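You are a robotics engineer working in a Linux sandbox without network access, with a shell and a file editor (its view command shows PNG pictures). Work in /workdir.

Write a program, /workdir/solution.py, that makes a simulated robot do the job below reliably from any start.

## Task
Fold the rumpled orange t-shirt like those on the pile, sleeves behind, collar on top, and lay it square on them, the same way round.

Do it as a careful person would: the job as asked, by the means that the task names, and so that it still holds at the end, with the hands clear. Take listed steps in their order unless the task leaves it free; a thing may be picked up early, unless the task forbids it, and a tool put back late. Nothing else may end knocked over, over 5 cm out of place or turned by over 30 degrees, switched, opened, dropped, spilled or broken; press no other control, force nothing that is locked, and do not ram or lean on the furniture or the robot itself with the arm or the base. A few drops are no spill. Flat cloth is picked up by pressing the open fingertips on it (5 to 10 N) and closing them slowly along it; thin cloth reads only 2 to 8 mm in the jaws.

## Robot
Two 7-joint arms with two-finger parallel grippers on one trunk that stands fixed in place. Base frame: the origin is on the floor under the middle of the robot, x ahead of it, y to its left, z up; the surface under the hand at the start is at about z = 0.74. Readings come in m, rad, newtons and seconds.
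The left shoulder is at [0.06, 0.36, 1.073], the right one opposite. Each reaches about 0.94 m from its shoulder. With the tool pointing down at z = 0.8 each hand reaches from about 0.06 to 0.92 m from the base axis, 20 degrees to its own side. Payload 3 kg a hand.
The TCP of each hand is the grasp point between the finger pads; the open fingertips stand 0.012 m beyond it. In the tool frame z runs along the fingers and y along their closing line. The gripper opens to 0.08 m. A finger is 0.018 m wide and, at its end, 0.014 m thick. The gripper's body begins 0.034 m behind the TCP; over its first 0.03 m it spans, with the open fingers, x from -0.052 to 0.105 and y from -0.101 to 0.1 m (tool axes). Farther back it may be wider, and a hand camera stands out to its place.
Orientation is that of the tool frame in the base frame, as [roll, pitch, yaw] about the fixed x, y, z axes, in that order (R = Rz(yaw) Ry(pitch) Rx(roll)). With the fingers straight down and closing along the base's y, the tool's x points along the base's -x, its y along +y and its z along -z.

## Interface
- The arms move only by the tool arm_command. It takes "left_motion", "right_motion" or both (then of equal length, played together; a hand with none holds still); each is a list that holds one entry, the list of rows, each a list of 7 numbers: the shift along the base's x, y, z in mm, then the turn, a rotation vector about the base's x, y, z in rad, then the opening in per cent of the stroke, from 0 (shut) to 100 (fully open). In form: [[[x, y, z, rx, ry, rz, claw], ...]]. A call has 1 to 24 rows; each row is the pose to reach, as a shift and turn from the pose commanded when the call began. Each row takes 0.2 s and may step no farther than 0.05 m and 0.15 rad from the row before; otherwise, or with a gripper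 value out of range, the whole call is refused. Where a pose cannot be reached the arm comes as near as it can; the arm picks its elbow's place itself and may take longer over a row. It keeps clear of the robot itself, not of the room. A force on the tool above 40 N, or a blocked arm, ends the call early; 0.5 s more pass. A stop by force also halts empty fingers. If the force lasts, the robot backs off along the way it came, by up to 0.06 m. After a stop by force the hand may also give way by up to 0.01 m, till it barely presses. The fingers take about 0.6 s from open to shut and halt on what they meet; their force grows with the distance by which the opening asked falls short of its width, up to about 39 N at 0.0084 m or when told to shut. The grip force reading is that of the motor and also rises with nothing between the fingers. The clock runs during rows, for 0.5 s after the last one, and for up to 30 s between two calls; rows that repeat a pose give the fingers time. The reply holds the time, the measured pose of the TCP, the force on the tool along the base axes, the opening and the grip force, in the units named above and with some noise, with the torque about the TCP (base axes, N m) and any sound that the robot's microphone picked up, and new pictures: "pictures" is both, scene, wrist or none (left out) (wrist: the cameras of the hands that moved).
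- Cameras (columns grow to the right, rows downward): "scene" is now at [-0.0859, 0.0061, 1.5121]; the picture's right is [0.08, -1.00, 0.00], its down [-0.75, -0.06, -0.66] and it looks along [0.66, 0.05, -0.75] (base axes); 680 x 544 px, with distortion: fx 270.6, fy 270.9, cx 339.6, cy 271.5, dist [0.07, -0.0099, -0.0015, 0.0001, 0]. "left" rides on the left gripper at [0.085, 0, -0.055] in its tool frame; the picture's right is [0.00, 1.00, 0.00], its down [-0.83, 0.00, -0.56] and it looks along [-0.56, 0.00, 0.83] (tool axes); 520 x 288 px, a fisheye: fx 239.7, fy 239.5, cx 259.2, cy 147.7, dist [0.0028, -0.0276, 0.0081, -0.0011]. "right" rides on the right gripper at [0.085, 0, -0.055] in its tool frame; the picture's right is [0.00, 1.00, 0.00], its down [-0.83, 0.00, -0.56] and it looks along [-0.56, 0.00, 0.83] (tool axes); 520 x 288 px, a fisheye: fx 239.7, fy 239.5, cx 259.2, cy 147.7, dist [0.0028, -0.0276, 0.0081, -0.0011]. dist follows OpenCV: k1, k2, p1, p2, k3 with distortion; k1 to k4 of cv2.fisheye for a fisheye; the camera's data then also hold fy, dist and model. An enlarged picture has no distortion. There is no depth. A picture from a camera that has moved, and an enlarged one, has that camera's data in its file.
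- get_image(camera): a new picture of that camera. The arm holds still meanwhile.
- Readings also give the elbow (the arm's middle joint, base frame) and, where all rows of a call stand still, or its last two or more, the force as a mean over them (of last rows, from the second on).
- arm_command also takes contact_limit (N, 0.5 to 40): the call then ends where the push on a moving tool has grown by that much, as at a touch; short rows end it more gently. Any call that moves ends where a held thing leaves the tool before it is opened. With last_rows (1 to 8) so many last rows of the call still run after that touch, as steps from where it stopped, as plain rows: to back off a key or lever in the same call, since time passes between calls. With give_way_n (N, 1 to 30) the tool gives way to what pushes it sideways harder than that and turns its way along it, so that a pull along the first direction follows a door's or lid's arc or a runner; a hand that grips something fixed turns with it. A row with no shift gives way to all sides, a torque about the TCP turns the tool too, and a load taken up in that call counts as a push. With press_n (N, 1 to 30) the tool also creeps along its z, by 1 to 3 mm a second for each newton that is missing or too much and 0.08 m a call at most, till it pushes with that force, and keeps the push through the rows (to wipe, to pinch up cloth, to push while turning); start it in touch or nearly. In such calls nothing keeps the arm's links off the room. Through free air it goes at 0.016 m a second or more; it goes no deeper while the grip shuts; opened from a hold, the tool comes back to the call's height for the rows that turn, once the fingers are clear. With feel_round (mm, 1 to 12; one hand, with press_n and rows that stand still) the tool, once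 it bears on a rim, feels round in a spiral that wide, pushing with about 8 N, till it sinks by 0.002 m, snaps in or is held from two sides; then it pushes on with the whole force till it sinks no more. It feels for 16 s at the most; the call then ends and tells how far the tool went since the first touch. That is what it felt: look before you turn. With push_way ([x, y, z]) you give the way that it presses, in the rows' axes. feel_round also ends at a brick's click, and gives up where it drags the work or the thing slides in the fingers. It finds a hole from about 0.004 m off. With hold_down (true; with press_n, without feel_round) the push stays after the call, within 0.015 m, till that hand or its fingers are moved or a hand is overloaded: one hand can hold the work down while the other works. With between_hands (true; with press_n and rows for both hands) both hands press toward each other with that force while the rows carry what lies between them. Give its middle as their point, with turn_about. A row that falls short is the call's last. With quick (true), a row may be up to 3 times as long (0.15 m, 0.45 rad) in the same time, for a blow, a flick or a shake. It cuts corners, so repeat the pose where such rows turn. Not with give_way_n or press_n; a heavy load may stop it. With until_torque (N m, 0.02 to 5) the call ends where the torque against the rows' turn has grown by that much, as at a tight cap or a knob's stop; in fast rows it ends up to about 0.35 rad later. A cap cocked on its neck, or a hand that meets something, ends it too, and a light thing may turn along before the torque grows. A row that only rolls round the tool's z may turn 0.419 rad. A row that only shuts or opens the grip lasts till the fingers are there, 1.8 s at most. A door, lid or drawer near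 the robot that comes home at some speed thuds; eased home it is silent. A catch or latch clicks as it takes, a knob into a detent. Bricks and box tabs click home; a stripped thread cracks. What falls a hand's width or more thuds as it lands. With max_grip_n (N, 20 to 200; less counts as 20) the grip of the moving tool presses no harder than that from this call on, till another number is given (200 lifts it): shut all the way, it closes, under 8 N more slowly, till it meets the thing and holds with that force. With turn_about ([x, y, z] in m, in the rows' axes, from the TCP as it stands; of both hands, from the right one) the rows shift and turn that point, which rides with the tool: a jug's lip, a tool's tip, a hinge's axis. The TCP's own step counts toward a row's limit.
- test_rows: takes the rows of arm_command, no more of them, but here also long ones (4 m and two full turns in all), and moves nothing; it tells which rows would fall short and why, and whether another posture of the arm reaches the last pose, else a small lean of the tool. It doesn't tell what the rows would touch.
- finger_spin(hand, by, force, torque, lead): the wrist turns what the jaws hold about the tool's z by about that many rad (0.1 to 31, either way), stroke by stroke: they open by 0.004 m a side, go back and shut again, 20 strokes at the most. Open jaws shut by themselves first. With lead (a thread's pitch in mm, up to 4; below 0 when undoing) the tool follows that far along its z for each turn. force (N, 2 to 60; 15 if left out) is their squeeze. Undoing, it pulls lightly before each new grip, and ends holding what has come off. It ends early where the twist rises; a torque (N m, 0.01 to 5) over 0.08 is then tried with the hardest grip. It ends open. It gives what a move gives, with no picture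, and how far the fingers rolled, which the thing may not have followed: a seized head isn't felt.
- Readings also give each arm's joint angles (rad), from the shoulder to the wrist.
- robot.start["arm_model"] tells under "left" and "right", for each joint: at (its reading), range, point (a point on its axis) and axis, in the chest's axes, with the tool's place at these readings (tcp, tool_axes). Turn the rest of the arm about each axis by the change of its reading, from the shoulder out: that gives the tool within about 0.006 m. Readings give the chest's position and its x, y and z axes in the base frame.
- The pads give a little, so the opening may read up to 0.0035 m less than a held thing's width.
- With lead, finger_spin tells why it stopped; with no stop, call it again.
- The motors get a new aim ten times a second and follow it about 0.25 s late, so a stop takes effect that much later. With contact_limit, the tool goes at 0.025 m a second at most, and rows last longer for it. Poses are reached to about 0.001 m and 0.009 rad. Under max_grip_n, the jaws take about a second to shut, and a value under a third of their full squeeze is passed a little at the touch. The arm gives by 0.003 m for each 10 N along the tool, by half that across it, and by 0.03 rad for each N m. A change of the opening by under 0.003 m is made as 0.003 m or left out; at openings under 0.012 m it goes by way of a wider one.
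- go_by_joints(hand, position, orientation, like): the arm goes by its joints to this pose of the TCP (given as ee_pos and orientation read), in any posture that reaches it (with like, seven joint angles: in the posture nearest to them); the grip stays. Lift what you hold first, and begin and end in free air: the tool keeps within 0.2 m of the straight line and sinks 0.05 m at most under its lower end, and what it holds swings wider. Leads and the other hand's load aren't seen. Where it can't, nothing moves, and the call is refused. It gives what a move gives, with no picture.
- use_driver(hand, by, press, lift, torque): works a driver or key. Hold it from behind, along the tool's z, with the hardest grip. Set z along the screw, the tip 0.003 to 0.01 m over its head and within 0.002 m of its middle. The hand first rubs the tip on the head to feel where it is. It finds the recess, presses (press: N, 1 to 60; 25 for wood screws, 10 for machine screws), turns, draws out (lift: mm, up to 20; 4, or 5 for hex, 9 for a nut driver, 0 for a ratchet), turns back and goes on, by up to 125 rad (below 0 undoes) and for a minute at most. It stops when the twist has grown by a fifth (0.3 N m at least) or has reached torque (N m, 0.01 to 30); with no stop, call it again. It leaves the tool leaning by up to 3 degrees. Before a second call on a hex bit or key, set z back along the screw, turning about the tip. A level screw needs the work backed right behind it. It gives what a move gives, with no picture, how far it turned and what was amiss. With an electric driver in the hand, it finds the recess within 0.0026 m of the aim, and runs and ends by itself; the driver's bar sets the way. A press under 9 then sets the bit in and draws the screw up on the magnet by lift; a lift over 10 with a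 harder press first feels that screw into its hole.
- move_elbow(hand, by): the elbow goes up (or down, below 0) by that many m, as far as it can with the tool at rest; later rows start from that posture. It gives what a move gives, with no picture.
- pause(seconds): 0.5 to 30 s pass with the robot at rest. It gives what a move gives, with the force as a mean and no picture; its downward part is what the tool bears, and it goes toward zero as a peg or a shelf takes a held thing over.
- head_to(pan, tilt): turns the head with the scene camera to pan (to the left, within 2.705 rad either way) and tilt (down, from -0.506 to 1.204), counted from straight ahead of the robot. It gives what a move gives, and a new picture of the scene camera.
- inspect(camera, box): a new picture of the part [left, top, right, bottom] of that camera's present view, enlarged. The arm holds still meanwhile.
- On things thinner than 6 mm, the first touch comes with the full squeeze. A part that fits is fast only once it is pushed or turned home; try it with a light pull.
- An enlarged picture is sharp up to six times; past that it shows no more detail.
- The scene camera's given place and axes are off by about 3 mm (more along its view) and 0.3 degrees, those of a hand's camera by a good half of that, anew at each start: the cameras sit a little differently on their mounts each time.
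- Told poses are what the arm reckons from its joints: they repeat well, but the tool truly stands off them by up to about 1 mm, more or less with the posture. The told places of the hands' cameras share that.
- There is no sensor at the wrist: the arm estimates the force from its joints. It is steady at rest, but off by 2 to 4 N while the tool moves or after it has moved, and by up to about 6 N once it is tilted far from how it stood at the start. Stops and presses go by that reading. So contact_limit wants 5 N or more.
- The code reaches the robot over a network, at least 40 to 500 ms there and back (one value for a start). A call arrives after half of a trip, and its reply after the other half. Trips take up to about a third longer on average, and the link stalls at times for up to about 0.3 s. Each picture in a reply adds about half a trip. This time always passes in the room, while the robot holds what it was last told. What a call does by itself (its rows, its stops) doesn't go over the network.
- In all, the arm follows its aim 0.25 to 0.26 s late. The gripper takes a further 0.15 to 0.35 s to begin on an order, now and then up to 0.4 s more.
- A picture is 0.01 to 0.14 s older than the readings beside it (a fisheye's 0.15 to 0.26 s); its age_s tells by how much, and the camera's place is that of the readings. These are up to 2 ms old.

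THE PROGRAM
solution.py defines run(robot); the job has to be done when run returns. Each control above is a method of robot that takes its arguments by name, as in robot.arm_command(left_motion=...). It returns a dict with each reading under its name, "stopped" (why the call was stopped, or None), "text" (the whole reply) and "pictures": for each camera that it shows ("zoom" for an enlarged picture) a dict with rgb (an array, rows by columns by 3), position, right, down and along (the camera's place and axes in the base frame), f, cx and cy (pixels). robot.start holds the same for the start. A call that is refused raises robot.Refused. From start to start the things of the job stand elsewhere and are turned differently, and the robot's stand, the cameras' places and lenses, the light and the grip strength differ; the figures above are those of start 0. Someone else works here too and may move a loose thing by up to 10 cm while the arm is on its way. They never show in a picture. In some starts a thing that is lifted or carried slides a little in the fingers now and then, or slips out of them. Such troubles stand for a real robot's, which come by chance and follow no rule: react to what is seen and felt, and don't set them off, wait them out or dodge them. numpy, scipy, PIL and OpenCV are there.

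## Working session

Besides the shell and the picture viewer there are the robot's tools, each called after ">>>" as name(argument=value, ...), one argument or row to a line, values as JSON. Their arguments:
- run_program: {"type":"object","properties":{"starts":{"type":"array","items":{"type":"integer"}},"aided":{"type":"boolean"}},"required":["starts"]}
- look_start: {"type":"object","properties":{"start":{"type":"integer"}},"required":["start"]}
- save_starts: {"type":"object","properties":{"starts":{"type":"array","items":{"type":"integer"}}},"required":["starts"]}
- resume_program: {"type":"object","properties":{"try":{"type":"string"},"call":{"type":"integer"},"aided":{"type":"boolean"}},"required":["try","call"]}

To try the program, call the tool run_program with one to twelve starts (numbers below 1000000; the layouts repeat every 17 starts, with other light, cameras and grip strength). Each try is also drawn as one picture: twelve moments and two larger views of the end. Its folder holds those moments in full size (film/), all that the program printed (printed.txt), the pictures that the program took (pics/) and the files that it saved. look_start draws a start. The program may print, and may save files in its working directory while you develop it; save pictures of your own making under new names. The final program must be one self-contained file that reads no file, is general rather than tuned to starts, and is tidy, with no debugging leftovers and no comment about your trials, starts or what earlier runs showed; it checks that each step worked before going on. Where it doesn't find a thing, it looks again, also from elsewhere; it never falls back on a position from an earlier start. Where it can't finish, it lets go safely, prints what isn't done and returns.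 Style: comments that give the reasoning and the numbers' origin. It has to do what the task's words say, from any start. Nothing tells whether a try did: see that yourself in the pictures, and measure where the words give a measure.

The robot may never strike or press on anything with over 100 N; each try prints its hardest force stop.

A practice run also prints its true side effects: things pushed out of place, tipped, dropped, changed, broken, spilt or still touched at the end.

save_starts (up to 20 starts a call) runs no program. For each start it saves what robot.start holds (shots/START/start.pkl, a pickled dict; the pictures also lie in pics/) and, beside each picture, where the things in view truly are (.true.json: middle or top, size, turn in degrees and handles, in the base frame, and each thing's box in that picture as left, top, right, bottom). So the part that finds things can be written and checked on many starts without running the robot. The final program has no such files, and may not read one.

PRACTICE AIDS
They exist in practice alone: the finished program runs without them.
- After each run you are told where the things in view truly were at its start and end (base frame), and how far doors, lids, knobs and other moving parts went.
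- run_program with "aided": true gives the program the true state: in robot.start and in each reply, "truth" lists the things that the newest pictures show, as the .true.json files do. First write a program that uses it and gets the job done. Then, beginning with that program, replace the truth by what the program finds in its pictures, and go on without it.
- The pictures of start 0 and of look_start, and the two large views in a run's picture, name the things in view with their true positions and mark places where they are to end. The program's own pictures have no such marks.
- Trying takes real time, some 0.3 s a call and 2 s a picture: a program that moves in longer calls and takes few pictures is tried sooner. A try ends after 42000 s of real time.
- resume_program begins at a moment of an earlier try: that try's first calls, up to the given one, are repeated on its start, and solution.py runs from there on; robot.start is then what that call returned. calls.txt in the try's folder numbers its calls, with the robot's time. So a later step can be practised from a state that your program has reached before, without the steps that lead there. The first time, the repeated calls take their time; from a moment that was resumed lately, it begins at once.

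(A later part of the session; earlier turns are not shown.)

```bash
cd /workdir/dev; python3 fake2.py 1 2 3 4 5 7 8 9 10 11 12 13 14 15 16 2>&1 | grep -v "stage\|slid" | tr '\n' ' '; for k in 1 2 4 5 13 16; do echo; echo $k; grep -E "^(folded|RESTART|MISHAP)" /tmp/fk/full$k.txt | cut -c1-100 | head -5; done
```

```text
===== 1 Not done: the shirt isn't on the table ===== 2 Not done: the shirt isn't on the table ===== 3 Not done: the shirt isn't on the table ===== 4 Not done: the shirt isn't on the table ===== 5 Not done: the shirt isn't on the table ===== 7 Not done: the shirt isn't on the table ===== 8 Not done: the shirt isn't on the table ===== 9 Not done: the shirt isn't on the table ===== 10 Not done: the shirt isn't on the table ===== 11 Not done: the shirt isn't on the table ===== 12 Not done: the shirt isn't on the table ===== 13 Not done: the shirt isn't on the table ===== 14 Not done: the shirt isn't on the table ===== 15 Not done: the shirt isn't on the table ===== 16 Not done: the shirt isn't on the table 
1
folded [ 0.411 -0.375] 33.0 [0.192 0.231] top 0.782 print [ 0.001 -0.059] fill 1.017 shading 0.0 [([
folded [ 0.411 -0.374] 33.0 [0.191 0.231] top 0.783 print [-0.    -0.059] fill 1.016 shading 0.0 [([
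folded [ 0.41  -0.373] 33.1 [0.223 0.222] top 0.8 print [-0.001 -0.055] fill 0.952 shading 0.0 [([0.
folded [ 0.41  -0.373] 33.1 [0.223 0.222] top 0.8 print [-0.001 -0.055] fill 0.952 shading 0.0 [([0.
folded [ 0.41  -0.373] 33.1 [0.223 0.222] top 0.8 print [-0.001 -0.055] fill 0.952 shading 0.0 [([0.

2
folded [ 0.582 -0.482] -30.0 [0.191 0.231] top 0.782 print [ 0.    -0.059] fill 1.011 shading 0.0 [(
folded [ 0.582 -0.482] -30.1 [0.191 0.231] top 0.782 print [-0.    -0.059] fill 1.013 shading 0.0 [(
folded [ 0.606 -0.241] 31.8 [0.192 0.231] top 0.783 print [-0.    -0.059] fill 1.017 shading 0.0 [([
folded [ 0.606 -0.241] 32.0 [0.224 0.222] top 0.8 print [-0.001 -0.055] fill 0.948 shading 0.0 [([0.
folded [ 0.606 -0.241] 32.0 [0.224 0.222] top 0.8 print [-0.001 -0.055] fill 0.948 shading 0.0 [([0.

4
folded [ 0.706 -0.413] 16.0 [0.192 0.23 ] top 0.782 print [ 0.001 -0.059] fill 1.018 shading 0.0 [([
folded [ 0.706 -0.412] 15.9 [0.191 0.231] top 0.782 print [ 0.    -0.059] fill 1.017 shading 0.0 [([
folded [ 0.661 -0.282] 36.1 [0.191 0.231] top 0.782 print [-0.    -0.059] fill 1.017 shading 0.0 [([
folded [ 0.66  -0.281] 35.9 [0.224 0.223] top 0.8 print [-0.001 -0.055] fill 0.947 shading 0.0 [([0.
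folded [ 0.66  -0.281] 35.9 [0.224 0.223] top 0.8 print [-0.001 -0.055] fill 0.947 shading 0.0 [([0.

5
folded [ 0.585 -0.509] -23.0 [0.191 0.231] top 0.782 print [ 0.    -0.059] fill 1.017 shading 0.0 [(
folded [ 0.585 -0.509] -23.0 [0.191 0.231] top 0.782 print [-0.    -0.059] fill 1.017 shading 0.0 [(
folded [ 0.592 -0.269] 32.0 [0.192 0.231] top 0.782 print [-0.    -0.059] fill 1.016 shading 0.0 [([
folded [ 0.591 -0.268] 31.9 [0.223 0.222] top 0.8 print [-0.001 -0.055] fill 0.948 shading 0.0 [([0.
folded [ 0.591 -0.268] 31.9 [0.223 0.222] top 0.8 print [-0.001 -0.055] fill 0.948 shading 0.0 [([0.

13
folded [ 0.496 -0.286] 12.0 [0.192 0.231] top 0.782 print [ 0.001 -0.059] fill 1.019 shading 0.0 [([
folded [ 0.524 -0.418] 12.0 [0.191 0.231] top 0.782 print [ 0.    -0.059] fill 1.018 shading 0.0 [([
folded [ 0.524 -0.418] 12.0 [0.191 0.231] top 0.782 print [ 0.    -0.059] fill 1.019 shading 0.0 [([
folded [ 0.497 -0.29 ] 12.0 [0.191 0.231] top 0.782 print [-0.    -0.059] fill 1.019 shading 0.0 [([
folded [ 0.497 -0.289] 12.0 [0.223 0.222] top 0.8 print [-0.001 -0.055] fill 0.952 shading 0.0 [([0.

16
folded [ 0.411 -0.428] -31.0 [0.191 0.231] top 0.782 print [ 0.    -0.059] fill 1.017 shading 0.0 [(
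folded [ 0.411 -0.428] -31.0 [0.191 0.231] top 0.782 print [ 0.    -0.059] fill 1.016 shading 0.0 [(
folded [ 0.489 -0.247] -8.0 [0.192 0.231] top 0.782 print [-0.    -0.059] fill 1.016 shading 0.0 [([
folded [ 0.49  -0.246] -8.1 [0.224 0.222] top 0.801 print [-0.001 -0.055] fill 0.95 shading 0.0 [([0
folded [ 0.49  -0.246] -8.1 [0.224 0.222] top 0.801 print [-0.001 -0.055] fill 0.95 shading 0.0 [([0
```

>>> run_program(
  starts=[51,52,53,55,56,57,74,58,61,64,65,67],
  aided=true,
)

```text
start 51: the program ran to its end; ended at 288 s after 125 calls; force stops 0; side effects: none; picture: runs/035_start51/film.png
truly, at the start (base frame, m): orange t-shirt middle [0.578, -0.022, 0.768], its own corners (two of the hem, then the upper outer ends) [[0.558, -0.084, 0.742], [0.646, -0.058, 0.742], [0.674, -0.029, 0.741], [0.494, -0.064, 0.741]], the middle of its top edge [0.601, 0.077, 0.742], 20% lying open; folded orange t-shirt middle [0.529, -0.428, 0.771], turned -58.0 degrees; folded orange t-shirt middle [0.525, -0.43, 0.75], turned -61.0 degrees
truly, at the end (base frame, m): orange t-shirt middle [0.515, -0.434, 0.796], its own corners (two of the hem, then the upper outer ends) [[0.588, -0.384, 0.799], [0.643, -0.426, 0.793], [0.532, -0.512, 0.796], [0.504, -0.359, 0.792]], the middle of its top edge [0.606, -0.385, 0.794], 27% lying open; folded orange t-shirt middle [0.527, -0.429, 0.771], turned -60.0 degrees; folded orange t-shirt middle [0.524, -0.434, 0.75], turned -61.0 degrees
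Not done: a hand fell short of its place

start 52: the program ran to its end; ended at 239 s after 121 calls; force stops 0; side effects: none; picture: runs/035_start52/film.png
truly, at the start (base frame, m): orange t-shirt middle [0.414, 0.098, 0.768], its own corners (two of the hem, then the upper outer ends) [[0.387, 0.038, 0.742], [0.478, 0.054, 0.742], [0.509, 0.081, 0.741], [0.326, 0.065, 0.741]], the middle of its top edge [0.447, 0.194, 0.742], 21% lying open; folded orange t-shirt middle [0.411, -0.374, 0.771], turned -57.0 degrees; folded orange t-shirt middle [0.406, -0.375, 0.75], turned -59.0 degrees
truly, at the end (base frame, m): orange t-shirt middle [0.389, -0.381, 0.795], its own corners (two of the hem, then the upper outer ends) [[0.459, -0.325, 0.795], [0.485, -0.359, 0.795], [0.435, -0.447, 0.787], [0.368, -0.29, 0.794]], the middle of its top edge [0.473, -0.326, 0.789], 27% lying open; folded orange t-shirt middle [0.411, -0.374, 0.771], turned -57.0 degrees; folded orange t-shirt middle [0.406, -0.375, 0.75], turned -59.0 degrees

start 53: the program ran to its end; ended at 1002 s after 375 calls; force stops 0; side effects: none; picture: runs/035_start53/film.png
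truly, at the start (base frame, m): orange t-shirt middle [0.529, -0.112, 0.768], its own corners (two of the hem, then the upper outer ends) [[0.507, -0.173, 0.742], [0.596, -0.151, 0.742], [0.625, -0.123, 0.741], [0.444, -0.15, 0.741]], the middle of its top edge [0.557, -0.014, 0.742], 20% lying open; folded orange t-shirt middle [0.582, -0.482, 0.771], turned -120.0 degrees; folded orange t-shirt middle [0.58, -0.473, 0.75], turned -123.0 degrees
truly, at the end (base frame, m): orange t-shirt middle [0.585, -0.48, 0.794], its own corners (two of the hem, then the upper outer ends) [[0.677, -0.5, 0.789], [0.632, -0.559, 0.794], [0.577, -0.568, 0.791], [0.668, -0.451, 0.796]], the middle of its top edge [0.679, -0.543, 0.78], 29% lying open; folded orange t-shirt middle [0.582, -0.48, 0.771], turned -122.0 degrees; folded orange t-shirt middle [0.58, -0.475, 0.75], turned -124.0 degrees

start 55: the program ran to its end; ended at 740 s after 354 calls; force stops 0; side effects: none; picture: runs/035_start55/film.png
truly, at the start (base frame, m): orange t-shirt middle [0.706, 0.048, 0.768], its own corners (two of the hem, then the upper outer ends) [[0.716, -0.017, 0.742], [0.784, 0.046, 0.742], [0.796, 0.085, 0.741], [0.65, -0.026, 0.741]], the middle of its top edge [0.683, 0.147, 0.742], 20% lying open; folded orange t-shirt middle [0.706, -0.412, 0.771], turned -74.0 degrees; folded orange t-shirt middle [0.704, -0.404, 0.75], turned -76.0 degrees
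truly, at the end (base frame, m): orange t-shirt middle [0.693, -0.418, 0.797], its own corners (two of the hem, then the upper outer ends) [[0.774, -0.348, 0.786], [0.778, -0.431, 0.799], [0.752, -0.476, 0.797], [0.726, -0.384, 0.791]], the middle of its top edge [0.791, -0.392, 0.792], 27% lying open; folded orange t-shirt middle [0.704, -0.417, 0.771], turned -78.0 degrees; folded orange t-shirt middle [0.704, -0.411, 0.75], turned -78.0 degrees

start 56: the program ran to its end; ended at 351 s after 146 calls; force stops 0; side effects: none; picture: runs/035_start56/film.png
truly, at the start (base frame, m): orange t-shirt middle [0.55, -0.072, 0.768], its own corners (two of the hem, then the upper outer ends) [[0.52, -0.131, 0.742], [0.611, -0.119, 0.742], [0.644, -0.095, 0.741], [0.461, -0.1, 0.741]], the middle of its top edge [0.589, 0.022, 0.742], 20% lying open; folded orange t-shirt middle [0.585, -0.509, 0.771], turned -113.0 degrees; folded orange t-shirt middle [0.583, -0.501, 0.75], turned -115.0 degrees
truly, at the end (base frame, m): orange t-shirt middle [0.57, -0.499, 0.794], its own corners (two of the hem, then the upper outer ends) [[0.654, -0.52, 0.791], [0.63, -0.583, 0.791], [0.558, -0.555, 0.791], [0.636, -0.431, 0.789]], the middle of its top edge [0.668, -0.547, 0.783], 29% lying open; folded orange t-shirt middle [0.584, -0.508, 0.771], turned -115.0 degrees; folded orange t-shirt middle [0.581, -0.502, 0.75], turned -116.0 degrees

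start 57: the program ran to its end; ended at 250 s after 126 calls; force stops 0; side effects: none; picture: runs/035_start57/film.png
truly, at the start (base frame, m): orange t-shirt middle [0.478, 0.16, 0.768], its own corners (two of the hem, then the upper outer ends) [[0.469, 0.095, 0.742], [0.552, 0.135, 0.742], [0.574, 0.169, 0.741], [0.403, 0.105, 0.741]], the middle of its top edge [0.485, 0.261, 0.742], 20% lying open; folded orange t-shirt middle [0.465, -0.196, 0.771], turned -99.0 degrees; folded orange t-shirt middle [0.463, -0.198, 0.75], turned -101.0 degrees
truly, at the end (base frame, m): orange t-shirt middle [0.446, -0.192, 0.795], its own corners (two of the hem, then the upper outer ends) [[0.543, -0.178, 0.792], [0.532, -0.226, 0.792], [0.475, -0.268, 0.791], [0.457, -0.12, 0.791]], the middle of its top edge [0.552, -0.202, 0.789], 26% lying open; folded orange t-shirt middle [0.462, -0.198, 0.771], turned -96.0 degrees; folded orange t-shirt middle [0.46, -0.205, 0.75], turned -98.0 degrees

start 74: the program ran to its end; ended at 660 s after 292 calls; force stops 0; side effects: none; picture: runs/035_start74/film.png
truly, at the start (base frame, m): orange t-shirt middle [0.478, 0.16, 0.768], its own corners (two of the hem, then the upper outer ends) [[0.469, 0.095, 0.742], [0.552, 0.135, 0.742], [0.574, 0.169, 0.741], [0.403, 0.105, 0.741]], the middle of its top edge [0.485, 0.261, 0.742], 20% lying open; folded orange t-shirt middle [0.465, -0.196, 0.771], turned -99.0 degrees; folded orange t-shirt middle [0.463, -0.198, 0.75], turned -101.0 degrees
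truly, at the end (base frame, m): orange t-shirt middle [0.541, 0.12, 0.75], its own corners (two of the hem, then the upper outer ends) [[0.445, 0.293, 0.757], [0.444, 0.269, 0.755], [0.415, -0.021, 0.75], [0.736, 0.223, 0.746]], the middle of its top edge [0.665, -0.03, 0.742], 59% lying open; folded orange t-shirt middle [0.463, -0.203, 0.771], turned -98.0 degrees; folded orange t-shirt middle [0.463, -0.207, 0.75], turned -98.0 degrees
Not done: the shirt could not be spread out

start 58: the program ran to its end; ended at 709 s after 340 calls; force stops 0; side effects: none; picture: runs/035_start58/film.png
truly, at the start (base frame, m): orange t-shirt middle [0.58, 0.14, 0.768], its own corners (two of the hem, then the upper outer ends) [[0.579, 0.075, 0.742], [0.656, 0.124, 0.742], [0.675, 0.16, 0.741], [0.512, 0.077, 0.741]], the middle of its top edge [0.576, 0.242, 0.742], 21% lying open; folded orange t-shirt middle [0.615, -0.278, 0.771], turned -123.0 degrees; folded orange t-shirt middle [0.614, -0.27, 0.75], turned -126.0 degrees
truly, at the end (base frame, m): orange t-shirt middle [0.61, -0.27, 0.795], its own corners (two of the hem, then the upper outer ends) [[0.695, -0.304, 0.793], [0.659, -0.348, 0.791], [0.588, -0.345, 0.792], [0.675, -0.206, 0.793]], the middle of its top edge [0.674, -0.314, 0.818], 26% lying open; folded orange t-shirt middle [0.614, -0.275, 0.771], turned -126.0 degrees; folded orange t-shirt middle [0.612, -0.27, 0.75], turned -126.0 degrees
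Not done neatly: the shirt's chest or collar isn't smooth

start 61: the program ran to its end; ended at 737 s after 305 calls; force stops 0; side effects: none; picture: runs/035_start61/film.png
truly, at the start (base frame, m): orange t-shirt middle [0.588, -0.052, 0.768], its own corners (two of the hem, then the upper outer ends) [[0.571, -0.115, 0.742], [0.658, -0.085, 0.742], [0.685, -0.055, 0.741], [0.506, -0.097, 0.741]], the middle of its top edge [0.607, 0.048, 0.742], 20% lying open; folded orange t-shirt middle [0.589, -0.36, 0.771], turned -113.0 degrees; folded orange t-shirt middle [0.587, -0.351, 0.75], turned -116.0 degrees
truly, at the end (base frame, m): orange t-shirt middle [0.574, -0.354, 0.794], its own corners (two of the hem, then the upper outer ends) [[0.691, -0.352, 0.797], [0.668, -0.429, 0.799], [0.591, -0.43, 0.791], [0.501, -0.242, 0.802]], the middle of its top edge [0.666, -0.399, 0.811], 28% lying open; folded orange t-shirt middle [0.587, -0.356, 0.771], turned -111.0 degrees; folded orange t-shirt middle [0.585, -0.352, 0.75], turned -116.0 degrees
Not done: the pile may not be back in its place: no print shows on top of the folded shirt
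Not done neatly: the shirt's chest or collar isn't smooth
Not done neatly: something sticks out at the shirt's side

start 64: the program ran to its end; ended at 421 s after 157 calls; force stops 0; side effects: none; picture: runs/035_start64/film.png
truly, at the start (base frame, m): orange t-shirt middle [0.55, 0.084, 0.768], its own corners (two of the hem, then the upper outer ends) [[0.526, 0.023, 0.742], [0.616, 0.044, 0.742], [0.646, 0.071, 0.741], [0.464, 0.048, 0.741]], the middle of its top edge [0.58, 0.182, 0.742], 20% lying open; folded orange t-shirt middle [0.496, -0.285, 0.771], turned -78.0 degrees; folded orange t-shirt middle [0.495, -0.275, 0.75], turned -81.0 degrees
truly, at the end (base frame, m): orange t-shirt middle [0.473, -0.282, 0.79], its own corners (two of the hem, then the upper outer ends) [[0.549, -0.244, 0.791], [0.609, -0.332, 0.783], [0.436, -0.354, 0.786], [0.499, -0.18, 0.797]], the middle of its top edge [0.581, -0.272, 0.791], 33% lying open; folded orange t-shirt middle [0.495, -0.286, 0.771], turned -80.0 degrees; folded orange t-shirt middle [0.493, -0.285, 0.75], turned -77.0 degrees
Not done: a hand fell short of its place

start 65: the program ran to its end; ended at 310 s after 141 calls; force stops 0; side effects: none; picture: runs/035_start65/film.png
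truly, at the start (base frame, m): orange t-shirt middle [0.477, 0.05, 0.768], its own corners (two of the hem, then the upper outer ends) [[0.462, -0.014, 0.742], [0.548, 0.018, 0.742], [0.574, 0.05, 0.741], [0.397, 0.002, 0.741]], the middle of its top edge [0.493, 0.15, 0.742], 20% lying open; folded orange t-shirt middle [0.458, -0.356, 0.771], turned -115.0 degrees; folded orange t-shirt middle [0.456, -0.347, 0.75], turned -117.0 degrees
truly, at the end (base frame, m): orange t-shirt middle [0.444, -0.345, 0.796], its own corners (two of the hem, then the upper outer ends) [[0.52, -0.387, 0.792], [0.516, -0.408, 0.794], [0.419, -0.389, 0.797], [0.509, -0.292, 0.791]], the middle of its top edge [0.538, -0.388, 0.788], 27% lying open; folded orange t-shirt middle [0.454, -0.358, 0.771], turned -116.0 degrees; folded orange t-shirt middle [0.451, -0.352, 0.75], turned -117.0 degrees
Not done: a hand fell short of its place

start 67: the program ran to its end; ended at 419 s after 155 calls; force stops 0; side effects: none; picture: runs/035_start67/film.png
truly, at the start (base frame, m): orange t-shirt middle [0.428, -0.136, 0.768], its own corners (two of the hem, then the upper outer ends) [[0.402, -0.196, 0.742], [0.492, -0.18, 0.742], [0.523, -0.154, 0.741], [0.341, -0.168, 0.741]], the middle of its top edge [0.463, -0.04, 0.742], 20% lying open; folded orange t-shirt middle [0.411, -0.428, 0.771], turned -121.0 degrees; folded orange t-shirt middle [0.409, -0.42, 0.75], turned -124.0 degrees
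truly, at the end (base frame, m): orange t-shirt middle [0.398, -0.413, 0.793], its own corners (two of the hem, then the upper outer ends) [[0.495, -0.452, 0.792], [0.463, -0.514, 0.792], [0.28, -0.471, 0.745], [0.473, -0.368, 0.79]], the middle of its top edge [0.488, -0.473, 0.796], 30% lying open; folded orange t-shirt middle [0.411, -0.418, 0.771], turned -125.0 degrees; folded orange t-shirt middle [0.405, -0.42, 0.75], turned -124.0 degrees
Not done: a hand fell short of its place
```

```bash
cd /workdir; for s in 51 52 53 55 56 57 74 58 61 64 65 67; do echo "== $s $(grep -o '^\[[0-9]*s' runs/035_start$s/full.txt | tail -1) $(grep ^HOLD runs/035_start$s/full.txt | awk '{printf "%s ",$2}')"; grep -E "^(MISHAP|FLAT|lift|lower end|laid|TUCK|FAULT|RESTART|NOT DONE|strip|loading|   !!|REL laid)" runs/035_start$s/full.txt | grep -v "as much as was asked" | cut -c1-200; done
```

```text
== 51 [4236s rope ends hem 
FLAT 104.2
strip [[96, 94, 94, 94, 94, 91, 98, 103], [86, 84, 86, 86, 84, 82, 84, 85]]
loading 0.1 0.0 0.045 far 0.745
lift 0.074 -0.075 0.187 -0.02 [0.003, 0.0068]
lower end -0.021 width 0.147 z 0.039
lower end -0.012 width 0.141 z 0.033
laid low [-0.095 -0.104] high [0.096 0.099] shift [ 0.006 -0.005] top 0.037 out 0.006 [-0.095  0.06 ] shading 0.039 0.027
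REL laid [(0.009, 0.075, 0.017), (-0.054, 0.102, 0.011), (-0.074, -0.037, 0.014), (0.073, 0.014, 0.01), (-0.0, 0.09, 0.012)] top 0.825 [([0.475, -0.35], -56.0, 0), ([0.471, -0.355], -57.0, 0)]
FAULT the shirt's chest or collar isn't smooth
RESTART the shirt's chest or collar isn't smooth
   !! None | left hand out of reach, approached as far as the arm can: row 16 (row 16: the arm would meet the other arm; short by 0.026 m and 0.017 rad)
RESTART a hand fell short of its place
NOT DONE a hand fell short of its place
== 52 [4083s rope ends hem 
FLAT 94.8
strip [[81, 83, 89, 90, 90, 91, 96, 98], [92, 91, 91, 91, 88, 91, 94, 95]]
loading 0.0 0.0 0.0 far 0.731
lift 0.075 -0.061 0.193 -0.006 [0.002, 0.0053]
lower end -0.015 width 0.14 z 0.029
lower end -0.011 width 0.134 z 0.028
laid low [-0.099 -0.119] high [0.099 0.098] shift [ 0.011 -0.008] top 0.031 out 0.014 [-0.099  0.057] shading 0.035 0.028
REL laid [(0.015, 0.067, 0.013), (-0.029, 0.07, 0.014), (-0.074, -0.02, 0.005), (0.094, 0.01, 0.012), (0.006, 0.078, 0.007)] top 0.823 [([0.411, -0.374], -57.0, 0), ([0.406, -0.375], -59.0, 0)]
TUCK [-0.099  0.057] 0.014
laid low [-0.097 -0.118] high [0.098 0.098] shift [ 0.011 -0.008] top 0.032 out 0.012 [-0.097  0.057] shading 0.036 0.028
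REL laid [(0.015, 0.067, 0.013), (-0.028, 0.07, 0.013), (-0.074, -0.02, 0.005), (0.094, 0.01, 0.012), (0.006, 0.078, 0.007)] top 0.823 [([0.411, -0.374], -57.0, 0), ([0.406, -0.375], -59.0, 0)]
TUCK [-0.097  0.057] 0.012
laid low [-0.097 -0.118] high [0.098 0.098] shift [ 0.011 -0.008] top 0.033 out 0.011 [-0.097  0.053] shading 0.036 0.028
REL laid [(0.015, 0.067, 0.013), (-0.028, 0.07, 0.013), (-0.074, -0.02, 0.005), (0.094, 0.01, 0.012), (0.006, 0.078, 0.007)] top 0.823 [([0.411, -0.374], -57.0, 0), ([0.406, -0.375], -59.0, 0)]
== 53 [10239s rope ends hem rope ends sleeves sleeves rope ends sleeves hem hem hem 
FLAT 119.3
strip [[88, 90, 92, 93, 92, 93, 101, 106], [101, 102, 101, 99, 97, 99, 101, 104]]
loading 0.24 4.5 0.112 far 0.753
lift 0.084 -0.065 0.212 -0.019 [0.0023, 0.003]
lower end -0.012 width 0.131 z 0.052
lower end -0.008 width 0.131 z 0.056
laid low [-0.105 -0.107] high [0.117 0.111] shift [0.009 0.009] top 0.029 out 0.021 [0.117 0.088] shading 0.026 0.028
REL laid [(0.046, 0.07, 0.007), (-0.02, 0.078, 0.01), (-0.078, 0.041, 0.004), (0.08, 0.046, 0.01), (0.006, 0.104, 0.001)] top 0.812 [([0.586, -0.257], -56.0, 0), ([0.582, -0.261], -57.0, 0)]
TUCK [0.117 0.088] 0.021
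TUCK [-0.105  0.079] 0.019
TUCK [0.11  0.046] 0.015
TUCK [ 0.107 -0.085] 0.012
TUCK [-0.097  0.038] 0.01
TUCK [0.105 0.005] 0.01
TUCK [ 0.105 -0.043] 0.01
laid low [-0.104 -0.109] high [0.111 0.111] shift [0.006 0.009] top 0.029 out 0.017 [0.111 0.089] shading 0.026 0.028
REL laid [(0.045, 0.069, 0.008), (-0.02, 0.078, 0.01), (-0.079, 0.042, 0.003), (0.077, 0.045, 0.01), (0.004, 0.104, 0.001)] top 0.812 [([0.586, -0.257], -56.0, 0), ([0.582, -0.261], -57.0, 0)]
TUCK [0.111 0.089] 0.017
TUCK [-0.104  0.08 ] 0.017
TUCK [0.107 0.047] 0.013
TUCK [0.105 0.005] 0.011
TUCK [-0.097  0.039] 0.009
TUCK [ 0.103 -0.037] 0.009
TUCK [ 0.103 -0.079] 0.009
laid low [-0.103 -0.11 ] high [0.11  0.111] shift [0.006 0.009] top 0.03 out 0.016 [0.11  0.087] shading 0.027 0.028
REL laid [(0.045, 0.069, 0.008), (-0.02, 0.078, 0.01), (-0.08, 0.041, 0.003), (0.076, 0.044, 0.01), (0.004, 0.104, 0.001)] top 0.812 [([0.586, -0.257], -56.0, 0), ([0.582, -0.261], -57.0, 0)]
FAULT something sticks out at the shirt's side
RESTART something sticks out at the shirt's side
MISHAP the cloth isn't in the jaws
FLAT 744.5
strip [[86, 93, 97, 98, 100, 101, 103, 109], [95, 91, 89, 86, 82, 85, 88, 100]]
loading 0.24 4.5 0.112 far 0.753
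lift 0.083 -0.066 0.211 -0.008 [0.0023, 0.0036]
lower end -0.012 width 0.148 z 0.058
lower end -0.009 width 0.146 z 0.063
laid low [-0.099 -0.101] high [0.109 0.118] shift [0.008 0.015] top 0.026 out 0.014 [0.109 0.093] shading 0.035 0.028
REL laid [(0.034, 0.09, 0.007), (-0.041, 0.085, 0.012), (-0.078, 0.043, 0.009), (0.073, 0.057, 0.014), (0.001, 0.114, -0.001)] top 0.822 [([0.589, -0.254], -57.0, 0), ([0.587, -0.258], -58.0, 0)]
TUCK [0.109 0.093] 0.014
TUCK [-0.099  0.096] 0.013
TUCK [-0.096 -0.024] 0.009
TUCK [-0.095 -0.066] 0.008
TUCK [0.103 0.052] 0.008
laid low [-0.098 -0.102] high [0.105 0.12 ] shift [0.008 0.015] top 0.024 out 0.012 [-0.098  0.095] shading 0.036 0.028
REL laid [(0.034, 0.09, 0.007), (-0.041, 0.085, 0.012), (-0.077, 0.043, 0.009), (0.071, 0.057, 0.014), (-0.001, 0.115, -0.002)] top 0.822 [([0.589, -0.254], -57.0, 0), ([0.587, -0.258], -58.0, 0)]
TUCK [-0.098  0.095] 0.012
TUCK [0.105 0.097] 0.011
TUCK [-0.094 -0.024] 0.007
laid low [-0.097 -0.102] high [0.104 0.119] shift [0.008 0.014] top 0.025 out 0.01 [-0.097  0.093] shading 0.035 0.028
REL laid [(0.032, 0.092, 0.007), (-0.041, 0.084, 0.012), (-0.078, 0.043, 0.009), (0.07, 0.059, 0.014), (-0.003, 0.116, -0.002)] top 0.822 [([0.588, -0.254], -56.0, 0), ([0.587, -0.257], -58.0, 0)]
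== 55 [8053s rope ends hem hem rope ends sleeves sleeves rope ends sleeves hem 
FLAT 126.7
strip [[82, 86, 88, 90, 90, 90, 89, 96], [97, 95, 93, 93, 92, 92, 95, 99]]
loading 0.16 1.5 0.121 far 0.811
lift 0.076 -0.068 0.196 -0.001 [0.0065, 0.0065]
lower end -0.005 width 0.119 z 0.052
lower end -0.002 width 0.119 z 0.06
laid low [-0.099 -0.103] high [0.096 0.101] shift [0.012 0.002] top 0.041 out 0.014 [-0.099  0.068] shading 0.044 0.027
REL laid [(0.046, 0.069, 0.006), (-0.037, 0.081, 0.011), (-0.04, 0.044, 0.009), (0.085, -0.001, 0.005), (0.006, 0.091, 0.014)] top 0.83 [([0.647, -0.271], -59.0, 0), ([0.643, -0.276], -60.0, 0)]
TUCK [-0.099  0.068] 0.014
laid low [-0.099 -0.104] high [0.097 0.101] shift [0.013 0.001] top 0.039 out 0.015 [-0.099  0.068] shading 0.045 0.027
REL laid [(0.046, 0.069, 0.006), (-0.037, 0.081, 0.011), (-0.04, 0.044, 0.009), (0.085, -0.001, 0.005), (0.006, 0.091, 0.014)] top 0.83 [([0.647, -0.271], -59.0, 0), ([0.643, -0.276], -60.0, 0)]
TUCK [-0.099  0.068] 0.015
laid low [-0.099 -0.103] high [0.096 0.102] shift [0.013 0.003] top 0.041 out 0.014 [-0.099  0.07 ] shading 0.045 0.027
REL laid [(0.046, 0.069, 0.006), (-0.037, 0.081, 0.011), (-0.04, 0.044, 0.009), (0.085, -0.001, 0.005), (0.006, 0.091, 0.014)] top 0.83 [([0.647, -0.271], -59.0, 0), ([0.643, -0.276], -60.0, 0)]
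FAULT the shirt's chest or collar isn't smooth
RESTART the shirt's chest or collar isn't smooth
FLAT 559.9
strip [[83, 89, 91, 93, 93, 92, 95, 98], [92, 92, 96, 100, 101, 101, 103, 102]]
loading 0.16 2.0 0.117 far 0.8
lift 0.078 -0.066 0.201 -0.002 [0.0025, 0.0029]
lower end 0.013 width 0.143 z 0.053
lower end 0.008 width 0.143 z 0.058
laid low [-0.103 -0.11 ] high [0.098 0.098] shift [0.002 0.003] top 0.038 out 0.013 [-0.103  0.075] shading 0.037 0.027
REL laid [(0.053, 0.083, 0.004), (-0.029, 0.07, 0.018), (-0.067, 0.035, 0.014), (0.028, 0.028, 0.009), (0.007, 0.09, 0.01)] top 0.832 [([0.641, -0.275], -55.0, 0), ([0.638, -0.279], -55.0, 0)]
TUCK [-0.103  0.075] 0.013
laid low [-0.101 -0.11 ] high [0.098 0.098] shift [0.002 0.002] top 0.037 out 0.011 [-0.101  0.075] shading 0.037 0.027
REL laid [(0.053, 0.083, 0.004), (-0.029, 0.07, 0.017), (-0.067, 0.035, 0.014), (0.028, 0.028, 0.009), (0.007, 0.09, 0.01)] top 0.832 [([0.641, -0.275], -55.0, 0), ([0.638, -0.279], -55.0, 0)]
TUCK [-0.101  0.075] 0.011
laid low [-0.101 -0.11 ] high [0.098 0.097] shift [0.002 0.002] top 0.038 out 0.011 [-0.101  0.074] shading 0.037 0.027
REL laid [(0.053, 0.083, 0.004), (-0.029, 0.07, 0.017), (-0.067, 0.035, 0.014), (0.028, 0.028, 0.009), (0.007, 0.09, 0.01)] top 0.832 [([0.641, -0.275], -55.0, 0), ([0.638, -0.279], -55.0, 0)]
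== 56 [4582s rope ends hem 
FLAT 116.6
strip [[90, 92, 93, 92, 92, 93, 99, 103], [90, 93, 94, 95, 93, 92, 93, 94]]
loading 0.24 4.0 0.109 far 0.752
lift 0.077 -0.069 0.197 -0.024 [0.0022, 0.0075]
lower end -0.008 width 0.138 z 0.035
lower end -0.004 width 0.136 z 0.041
laid low [-0.098 -0.116] high [0.098 0.103] shift [ 0.006 -0.003] top 0.029 out 0.011 [-0.098 -0.071] shading 0.034 0.029
REL laid [(0.018, 0.069, 0.009), (-0.051, 0.072, 0.009), (-0.054, -0.005, 0.009), (0.091, 0.016, 0.007), (-0.002, 0.092, 0.004)] top 0.816 [([0.569, -0.28], -55.0, 0), ([0.565, -0.284], -56.0, 0)]
TUCK [-0.098 -0.071] 0.011
TUCK [-0.098  0.067] 0.01
TUCK [-0.098 -0.023] 0.01
TUCK [-0.096  0.022] 0.008
laid low [-0.096 -0.116] high [0.098 0.103] shift [ 0.007 -0.003] top 0.029 out 0.009 [-0.096 -0.058] shading 0.034 0.029
REL laid [(0.018, 0.069, 0.009), (-0.05, 0.073, 0.009), (-0.053, -0.004, 0.009), (0.091, 0.016, 0.007), (-0.002, 0.092, 0.002)] top 0.816 [([0.569, -0.28], -55.0, 0), ([0.565, -0.284], -56.0, 0)]
TUCK [-0.096 -0.058] 0.009
TUCK [-0.096  0.054] 0.008
TUCK [-0.095 -0.015] 0.008
laid low [-0.096 -0.116] high [0.097 0.103] shift [ 0.007 -0.002] top 0.029 out 0.009 [-0.096 -0.06 ] shading 0.034 0.029
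REL laid [(0.018, 0.069, 0.009), (-0.05, 0.073, 0.009), (-0.053, -0.004, 0.009), (0.091, 0.016, 0.007), (-0.002, 0.092, 0.002)] top 0.816 [([0.569, -0.28], -55.0, 0), ([0.565, -0.284], -56.0, 0)]
== 57 [3917s rope ends hem 
FLAT 114.1
strip [[89, 92, 92, 89, 91, 94, 100, 102], [86, 83, 85, 87, 87, 87, 88, 92]]
loading 0.0 0.0 0.0 far 0.704
lift 0.076 -0.071 0.196 -0.022 [0.0044, 0.0065]
lower end -0.0 width 0.136 z 0.041
lower end 0.001 width 0.134 z 0.038
laid low [-0.101 -0.114] high [0.092 0.099] shift [ 0.007 -0.007] top 0.033 out 0.013 [-0.101  0.07 ] shading 0.029 0.028
REL laid [(0.029, 0.078, 0.01), (-0.02, 0.072, 0.01), (-0.069, 0.02, 0.009), (0.077, -0.014, 0.009), (0.005, 0.089, 0.008)] top 0.817 [([0.463, -0.2], -98.0, 0), ([0.46, -0.205], -98.0, 0)]
TUCK [-0.101  0.07 ] 0.013
laid low [-0.096 -0.115] high [0.096 0.099] shift [ 0.007 -0.009] top 0.033 out 0.008 [-0.096  0.069] shading 0.03 0.028
REL laid [(0.028, 0.078, 0.01), (-0.021, 0.073, 0.01), (-0.068, 0.02, 0.009), (0.077, -0.013, 0.009), (0.005, 0.09, 0.007)] top 0.817 [([0.462, -0.198], -96.0, 0), ([0.46, -0.205], -98.0, 0)]
== 74 [7520s rope ends hem rope ends sleeves hem rope ends sleeves sleeves rope ends sleeves 
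FLAT 120.5
strip [[83, 88, 87, 87, 88, 89, 95, 95], [93, 93, 94, 95, 95, 94, 99, 104]]
loading 0.0 0.0 0.0 far 0.705
lift 0.078 -0.071 0.2 -0.005 [0.0023, 0.0038]
lower end -0.018 width 0.14 z 0.031
lower end -0.012 width 0.133 z 0.036
laid low [-0.099 -0.112] high [0.105 0.1  ] shift [ 0.013 -0.003] top 0.034 out 0.014 [-0.099  0.057] shading 0.029 0.029
REL laid [(0.009, 0.073, 0.014), (-0.025, 0.082, 0.012), (-0.08, -0.001, 0.001), (0.079, 0.021, 0.015), (0.01, 0.086, 0.005)] top 0.82 [([0.461, -0.203], -98.0, 0), ([0.459, -0.208], -98.0, 0)]
TUCK [-0.099  0.057] 0.014
laid low [-0.099 -0.113] high [0.106 0.099] shift [ 0.014 -0.003] top 0.032 out 0.014 [-0.099  0.054] shading 0.029 0.029
REL laid [(0.009, 0.073, 0.014), (-0.025, 0.082, 0.012), (-0.08, -0.001, 0.001), (0.079, 0.021, 0.015), (0.01, 0.086, 0.005)] top 0.82 [([0.461, -0.203], -98.0, 0), ([0.459, -0.208], -98.0, 0)]
TUCK [-0.099  0.054] 0.014
TUCK [0.106 0.077] 0.008
laid low [-0.099 -0.113] high [0.104 0.099] shift [ 0.013 -0.004] top 0.032 out 0.014 [-0.099  0.054] shading 0.029 0.029
REL laid [(0.008, 0.075, 0.015), (-0.025, 0.082, 0.012), (-0.08, -0.001, 0.001), (0.078, 0.022, 0.015), (0.009, 0.087, 0.005)] top 0.82 [([0.46, -0.203], -98.0, 0), ([0.459, -0.208], -98.0, 0)]
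FAULT something sticks out at the shirt's side
RESTART something sticks out at the shirt's side
NOT DONE the shirt could not be spread out
== 58 [8150s rope ends hem rope ends sleeves sleeves rope ends sleeves hem 
FLAT 98.2
strip [[91, 92, 95, 94, 90, 89, 93, 95], [120, 103, 89, 93, 98, 98, 105, 108]]
loading 0.1 4.5 0.214 far 0.835
lift 0.081 -0.063 0.205 0.041 [0.0023, 0.0039]
lower end -0.028 width 0.154 z 0.049
lower end -0.021 width 0.145 z 0.049
laid low [-0.091 -0.112] high [0.123 0.105] shift [0.018 0.016] top 0.034 out 0.023 [0.123 0.084] shading 0.027 0.03
REL laid [(0.035, 0.078, 0.009), (-0.023, 0.083, 0.009), (-0.055, 0.028, 0.006), (0.106, 0.027, 0.0), (0.031, 0.108, 0.001)] top 0.819 [([0.646, -0.186], -95.0, 0), ([0.644, -0.189], -96.0, 0)]
TUCK [0.123 0.084] 0.023
TUCK [0.113 0.043] 0.014
TUCK [0.108 0.001] 0.009
laid low [-0.093 -0.112] high [0.115 0.105] shift [0.016 0.014] top 0.033 out 0.017 [0.115 0.079] shading 0.03 0.03
REL laid [(0.033, 0.079, 0.008), (-0.023, 0.084, 0.009), (-0.055, 0.028, 0.006), (0.102, 0.026, 0.003), (0.029, 0.109, 0.001)] top 0.821 [([0.645, -0.188], -95.0, 0), ([0.644, -0.19], -96.0, 0)]
TUCK [0.115 0.079] 0.017
TUCK [0.107 0.038] 0.008
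TUCK [ 0.106 -0.087] 0.008
laid low [-0.093 -0.112] high [0.113 0.105] shift [0.015 0.014] top 0.033 out 0.015 [0.113 0.08 ] shading 0.028 0.03
REL laid [(0.033, 0.079, 0.008), (-0.023, 0.083, 0.009), (-0.055, 0.028, 0.006), (0.102, 0.027, 0.003), (0.029, 0.109, 0.001)] top 0.819 [([0.645, -0.188], -95.0, 0), ([0.644, -0.19], -96.0, 0)]
FAULT the shirt doesn't lie square on the pile
RESTART the shirt doesn't lie square on the pile
FLAT 526.3
strip [[94, 91, 94, 95, 94, 94, 97, 99], [83, 85, 89, 91, 93, 92, 95, 92]]
loading 0.12 4.5 0.121 far 0.815
lift 0.075 -0.064 0.195 0.002 [0.0039, 0.0031]
lower end 0.003 width 0.148 z 0.047
lower end 0.001 width 0.146 z 0.048
laid low [-0.099 -0.105] high [0.099 0.1  ] shift [0.006 0.007] top 0.028 out 0.011 [-0.099 -0.085] shading 0.063 0.03
REL laid [(0.024, 0.082, 0.012), (-0.033, 0.079, 0.009), (-0.073, 0.02, 0.011), (0.091, 0.008, 0.01), (0.004, 0.063, 0.033)] top 0.834 [([0.655, -0.167], -91.0, 0), ([0.654, -0.166], -91.0, 0)]
TUCK [-0.099 -0.085] 0.011
TUCK [-0.096 -0.043] 0.008
laid low [-0.096 -0.105] high [0.096 0.097] shift [0.005 0.008] top 0.033 out 0.008 [-0.096 -0.091] shading 0.061 0.03
REL laid [(0.024, 0.082, 0.012), (-0.033, 0.079, 0.009), (-0.073, 0.02, 0.011), (0.091, 0.008, 0.01), (0.004, 0.063, 0.033)] top 0.834 [([0.655, -0.167], -91.0, 0), ([0.654, -0.166], -91.0, 0)]
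FAULT the shirt's chest or collar isn't smooth
== 61 [7572s rope ends hem rope ends sleeves sleeves hem 
FLAT 111.9
strip [[101, 101, 99, 99, 98, 97, 101, 106], [82, 83, 85, 83, 84, 86, 91, 93]]
loading 0.14 4.5 0.095 far 0.781
lift 0.079 -0.07 0.201 0.012 [0.0029, 0.0029]
lower end -0.011 width 0.151 z 0.035
lower end -0.008 width 0.144 z 0.034
laid low [-0.109 -0.106] high [0.094 0.098] shift [-0.002  0.002] top 0.037 out 0.017 [-0.109  0.065] shading 0.07 0.029
REL laid [(0.011, 0.083, 0.008), (-0.044, 0.082, 0.013), (-0.1, -0.02, -0.007), (0.093, 0.012, 0.021), (-0.023, 0.09, 0.008)] top 0.829 [([0.599, -0.228], -74.0, 0), ([0.598, -0.223], -76.0, 0)]
TUCK [-0.109  0.065] 0.017
TUCK [-0.102 -0.024] 0.011
TUCK [-0.102  0.018] 0.01
laid low [-0.106 -0.106] high [0.094 0.097] shift [-0.001 -0.   ] top 0.036 out 0.015 [-0.106  0.068] shading 0.066 0.029
REL laid [(0.01, 0.083, 0.008), (-0.046, 0.082, 0.012), (-0.099, -0.019, -0.003), (0.092, 0.013, 0.021), (-0.024, 0.09, 0.007)] top 0.829 [([0.597, -0.225], -72.0, 0), ([0.598, -0.223], -75.0, 0)]
TUCK [-0.106  0.068] 0.015
TUCK [-0.099  0.021] 0.008
TUCK [-0.099 -0.021] 0.008
laid low [-0.106 -0.107] high [0.095 0.098] shift [-0.001 -0.   ] top 0.034 out 0.015 [-0.106  0.068] shading 0.065 0.029
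REL laid [(0.01, 0.083, 0.008), (-0.046, 0.082, 0.012), (-0.097, -0.021, -0.001), (0.092, 0.013, 0.021), (-0.024, 0.09, 0.007)] top 0.828 [([0.597, -0.225], -72.0, 0), ([0.598, -0.223], -75.0, 0)]
FAULT the shirt's chest or collar isn't smooth
RESTART the shirt's chest or collar isn't smooth
FLAT 514.4
strip [[94, 94, 95, 94, 91, 93, 94, 93], [78, 82, 86, 88, 89, 88, 89, 92]]
loading 0.14 4.5 0.095 far 0.781
lift 0.074 -0.074 0.186 0.013 [0.0022, 0.0066]
lower end 0.002 width 0.147 z -0.015
lower end -0.0 width 0.152 z -0.006
laid low [-0.1   -0.127] high [0.113 0.102] shift [-0.009 -0.014] top 0.03 out 0.026 [ 0.113 -0.078] shading 0.063 0.029
REL laid [(0.041, 0.096, 0.015), (-0.038, 0.102, 0.017), (-0.067, 0.031, 0.009), (0.08, -0.119, 0.022), (-0.012, 0.085, 0.033)] top 0.832 [([0.597, -0.228], -72.0, 0), ([0.598, -0.225], -76.0, 0)]
TUCK [ 0.113 -0.078] 0.026
TUCK [ 0.097 -0.041] 0.01
laid low [-0.1   -0.127] high [0.109 0.101] shift [-0.012 -0.013] top 0.032 out 0.023 [ 0.109 -0.094] shading 0.061 0.029
REL laid [(0.04, 0.096, 0.015), (-0.039, 0.102, 0.017), (-0.068, 0.031, 0.009), (0.074, -0.12, 0.021), (-0.013, 0.089, 0.03)] top 0.833 [([0.597, -0.228], -71.0, 0), ([0.598, -0.225], -76.0, 0)]
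TUCK [ 0.109 -0.094] 0.023
TUCK [ 0.1   -0.054] 0.013
laid low [-0.1   -0.127] high [0.107 0.101] shift [-0.012 -0.013] top 0.031 out 0.021 [ 0.107 -0.078] shading 0.062 0.029
REL laid [(0.04, 0.096, 0.015), (-0.039, 0.102, 0.017), (-0.068, 0.031, 0.009), (0.075, -0.12, 0.021), (-0.013, 0.089, 0.03)] top 0.833 [([0.597, -0.228], -71.0, 0), ([0.598, -0.225], -76.0, 0)]
FAULT the shirt's chest or collar isn't smooth
FAULT something sticks out at the shirt's side
== 64 [4814s rope ends hem 
FLAT 127.0
strip [[79, 80, 84, 86, 87, 88, 93, 97], [86, 86, 85, 84, 84, 93, 101, 97]]
loading 0.0 0.0 0.0 far 0.747
lift 0.077 -0.066 0.199 0.013 [0.002, 0.002]
lower end -0.036 width 0.181 z 0.011
lower end -0.026 width 0.169 z 0.01
laid low [-0.118 -0.116] high [0.113 0.102] shift [ 0.019 -0.01 ] top 0.026 out 0.038 [-0.118 -0.049] shading 0.029 0.028
REL laid [(0.032, 0.059, 0.01), (-0.066, 0.102, 0.002), (-0.056, -0.073, 0.004), (0.105, 0.025, 0.009), (-0.002, 0.085, 0.009)] top 0.826 [([0.494, -0.29], -76.0, 0), ([0.493, -0.285], -77.0, 0)]
TUCK [-0.118 -0.049] 0.038
TUCK [-0.114 -0.007] 0.034
TUCK [-0.113  0.035] 0.033
TUCK [-0.113 -0.09 ] 0.032
TUCK [ 0.113 -0.077] 0.014
TUCK [0.109 0.062] 0.009
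TUCK [0.107 0.006] 0.008
laid low [-0.121 -0.115] high [0.098 0.104] shift [ 0.013 -0.008] top 0.025 out 0.037 [-0.121 -0.019] shading 0.03 0.028
REL laid [(0.03, 0.06, 0.009), (-0.067, 0.103, 0.001), (-0.056, -0.073, 0.004), (0.103, 0.025, 0.016), (-0.003, 0.086, 0.009)] top 0.828 [([0.497, -0.296], -76.0, 0), ([0.493, -0.285], -77.0, 0)]
TUCK [-0.121 -0.019] 0.037
TUCK [-0.119  0.038] 0.036
TUCK [-0.119 -0.072] 0.036
TUCK [-0.101 -0.109] 0.018
TUCK [-0.097  0.077] 0.013
laid low [-0.11  -0.116] high [0.111 0.103] shift [ 0.027 -0.006] top 0.025 out 0.034 [-0.11  -0.078] shading 0.03 0.028
REL laid [(0.032, 0.06, 0.009), (-0.065, 0.104, 0.001), (-0.057, -0.07, 0.004), (0.104, 0.022, 0.015), (-0.001, 0.087, 0.009)] top 0.827 [([0.495, -0.286], -80.0, 0), ([0.493, -0.285], -77.0, 0)]
FAULT the shirt doesn't lie square on the pile
RESTART the shirt doesn't lie square on the pile
   !! None | left hand out of reach, approached as far as the arm can: row 15 (row 15: the arm would meet the other arm; short by 0.016 m and 0.017 rad)
RESTART a hand fell short of its place
NOT DONE a hand fell short of its place
== 65 [4020s rope ends hem 
FLAT 99.7
strip [[82, 85, 86, 87, 87, 90, 96, 98], [89, 92, 92, 91, 89, 95, 100, 101]]
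loading 0.08 4.5 0.053 far 0.762
lift 0.079 -0.065 0.201 0.005 [0.0025, 0.0029]
lower end -0.015 width 0.142 z 0.033
lower end -0.009 width 0.138 z 0.039
laid low [-0.1   -0.113] high [0.101 0.099] shift [ 0.012 -0.004] top 0.033 out 0.016 [-0.1    0.065] shading 0.031 0.028
REL laid [(0.003, 0.071, 0.01), (-0.018, 0.077, 0.013), (-0.044, -0.018, 0.015), (0.083, 0.019, 0.009), (0.01, 0.088, 0.007)] top 0.819 [([0.473, -0.284], -92.0, 0), ([0.471, -0.285], -93.0, 0)]
TUCK [-0.1    0.065] 0.016
laid low [-0.098 -0.113] high [0.102 0.098] shift [ 0.012 -0.004] top 0.032 out 0.014 [-0.098  0.063] shading 0.03 0.028
REL laid [(0.002, 0.071, 0.01), (-0.019, 0.076, 0.012), (-0.043, -0.019, 0.015), (0.083, 0.02, 0.009), (0.01, 0.088, 0.006)] top 0.818 [([0.473, -0.284], -91.0, 0), ([0.471, -0.285], -93.0, 0)]
TUCK [-0.098  0.063] 0.014
laid low [-0.098 -0.114] high [0.102 0.098] shift [ 0.012 -0.004] top 0.031 out 0.014 [-0.098  0.064] shading 0.031 0.028
REL laid [(0.002, 0.071, 0.01), (-0.019, 0.076, 0.012), (-0.043, -0.019, 0.015), (0.083, 0.02, 0.009), (0.01, 0.088, 0.006)] top 0.818 [([0.473, -0.284], -91.0, 0), ([0.471, -0.285], -93.0, 0)]
FAULT something sticks out at the shirt's side
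RESTART something sticks out at the shirt's side
   !! None | left hand out of reach, approached as far as the arm can: row 15 (row 15: the arm would meet the other arm; short by 0.025 m and 0.035 rad)
RESTART a hand fell short of its place
NOT DONE a hand fell short of its place
== 67 [4799s rope ends hem 
FLAT 115.0
strip [[92, 92, 91, 92, 92, 92, 100, 105], [88, 91, 93, 93, 91, 88, 86, 91]]
loading 0.2 1.5 0.08 far 0.761
lift 0.077 -0.065 0.198 -0.041 [0.0065, 0.0065]
lower end -0.002 width 0.136 z -0.012
lower end 0.002 width 0.137 z -0.011
laid low [-0.127 -0.107] high [0.103 0.097] shift [ 0.006 -0.007] top 0.031 out 0.039 [-0.127 -0.076] shading 0.038 0.027
REL laid [(0.021, 0.088, 0.01), (-0.049, 0.095, 0.011), (-0.118, -0.08, -0.037), (0.077, 0.022, 0.008), (-0.001, 0.093, 0.017)] top 0.832 [([0.485, -0.248], -102.0, 0), ([0.482, -0.252], -103.0, 0)]
TUCK [-0.127 -0.076] 0.039
TUCK [-0.118 -0.036] 0.031
TUCK [-0.113  0.006] 0.025
TUCK [-0.101  0.046] 0.013
TUCK [-0.098 -0.106] 0.01
TUCK [0.103 0.066] 0.008
laid low [-0.119 -0.111] high [0.104 0.098] shift [ 0.014 -0.007] top 0.03 out 0.036 [-0.119 -0.075] shading 0.039 0.027
REL laid [(0.022, 0.088, 0.01), (-0.047, 0.098, 0.01), (-0.122, -0.072, -0.037), (0.077, 0.022, 0.007), (0.001, 0.094, 0.014)] top 0.83 [([0.485, -0.243], -106.0, 0), ([0.482, -0.252], -103.0, 0)]
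TUCK [-0.119 -0.075] 0.036
TUCK [-0.112 -0.035] 0.028
TUCK [-0.105  0.007] 0.021
TUCK [-0.096  0.048] 0.012
TUCK [-0.094 -0.107] 0.01
laid low [-0.118 -0.109] high [0.108 0.097] shift [ 0.017 -0.008] top 0.031 out 0.036 [-0.118 -0.075] shading 0.039 0.027
REL laid [(0.022, 0.088, 0.01), (-0.047, 0.098, 0.01), (-0.125, -0.073, -0.037), (0.076, 0.022, 0.007), (0.0, 0.094, 0.014)] top 0.83 [([0.485, -0.239], -105.0, 0), ([0.482, -0.251], -103.0, 0)]
FAULT the shirt doesn't lie square on the pile
RESTART the shirt doesn't lie square on the pile
   !! None | left hand out of reach, approached as far as the arm can: row 14 (row 14: the arm would meet the other arm; short by 0.007 m and 0.017 rad)
RESTART a hand fell short of its place
NOT DONE a hand fell short of its place
```

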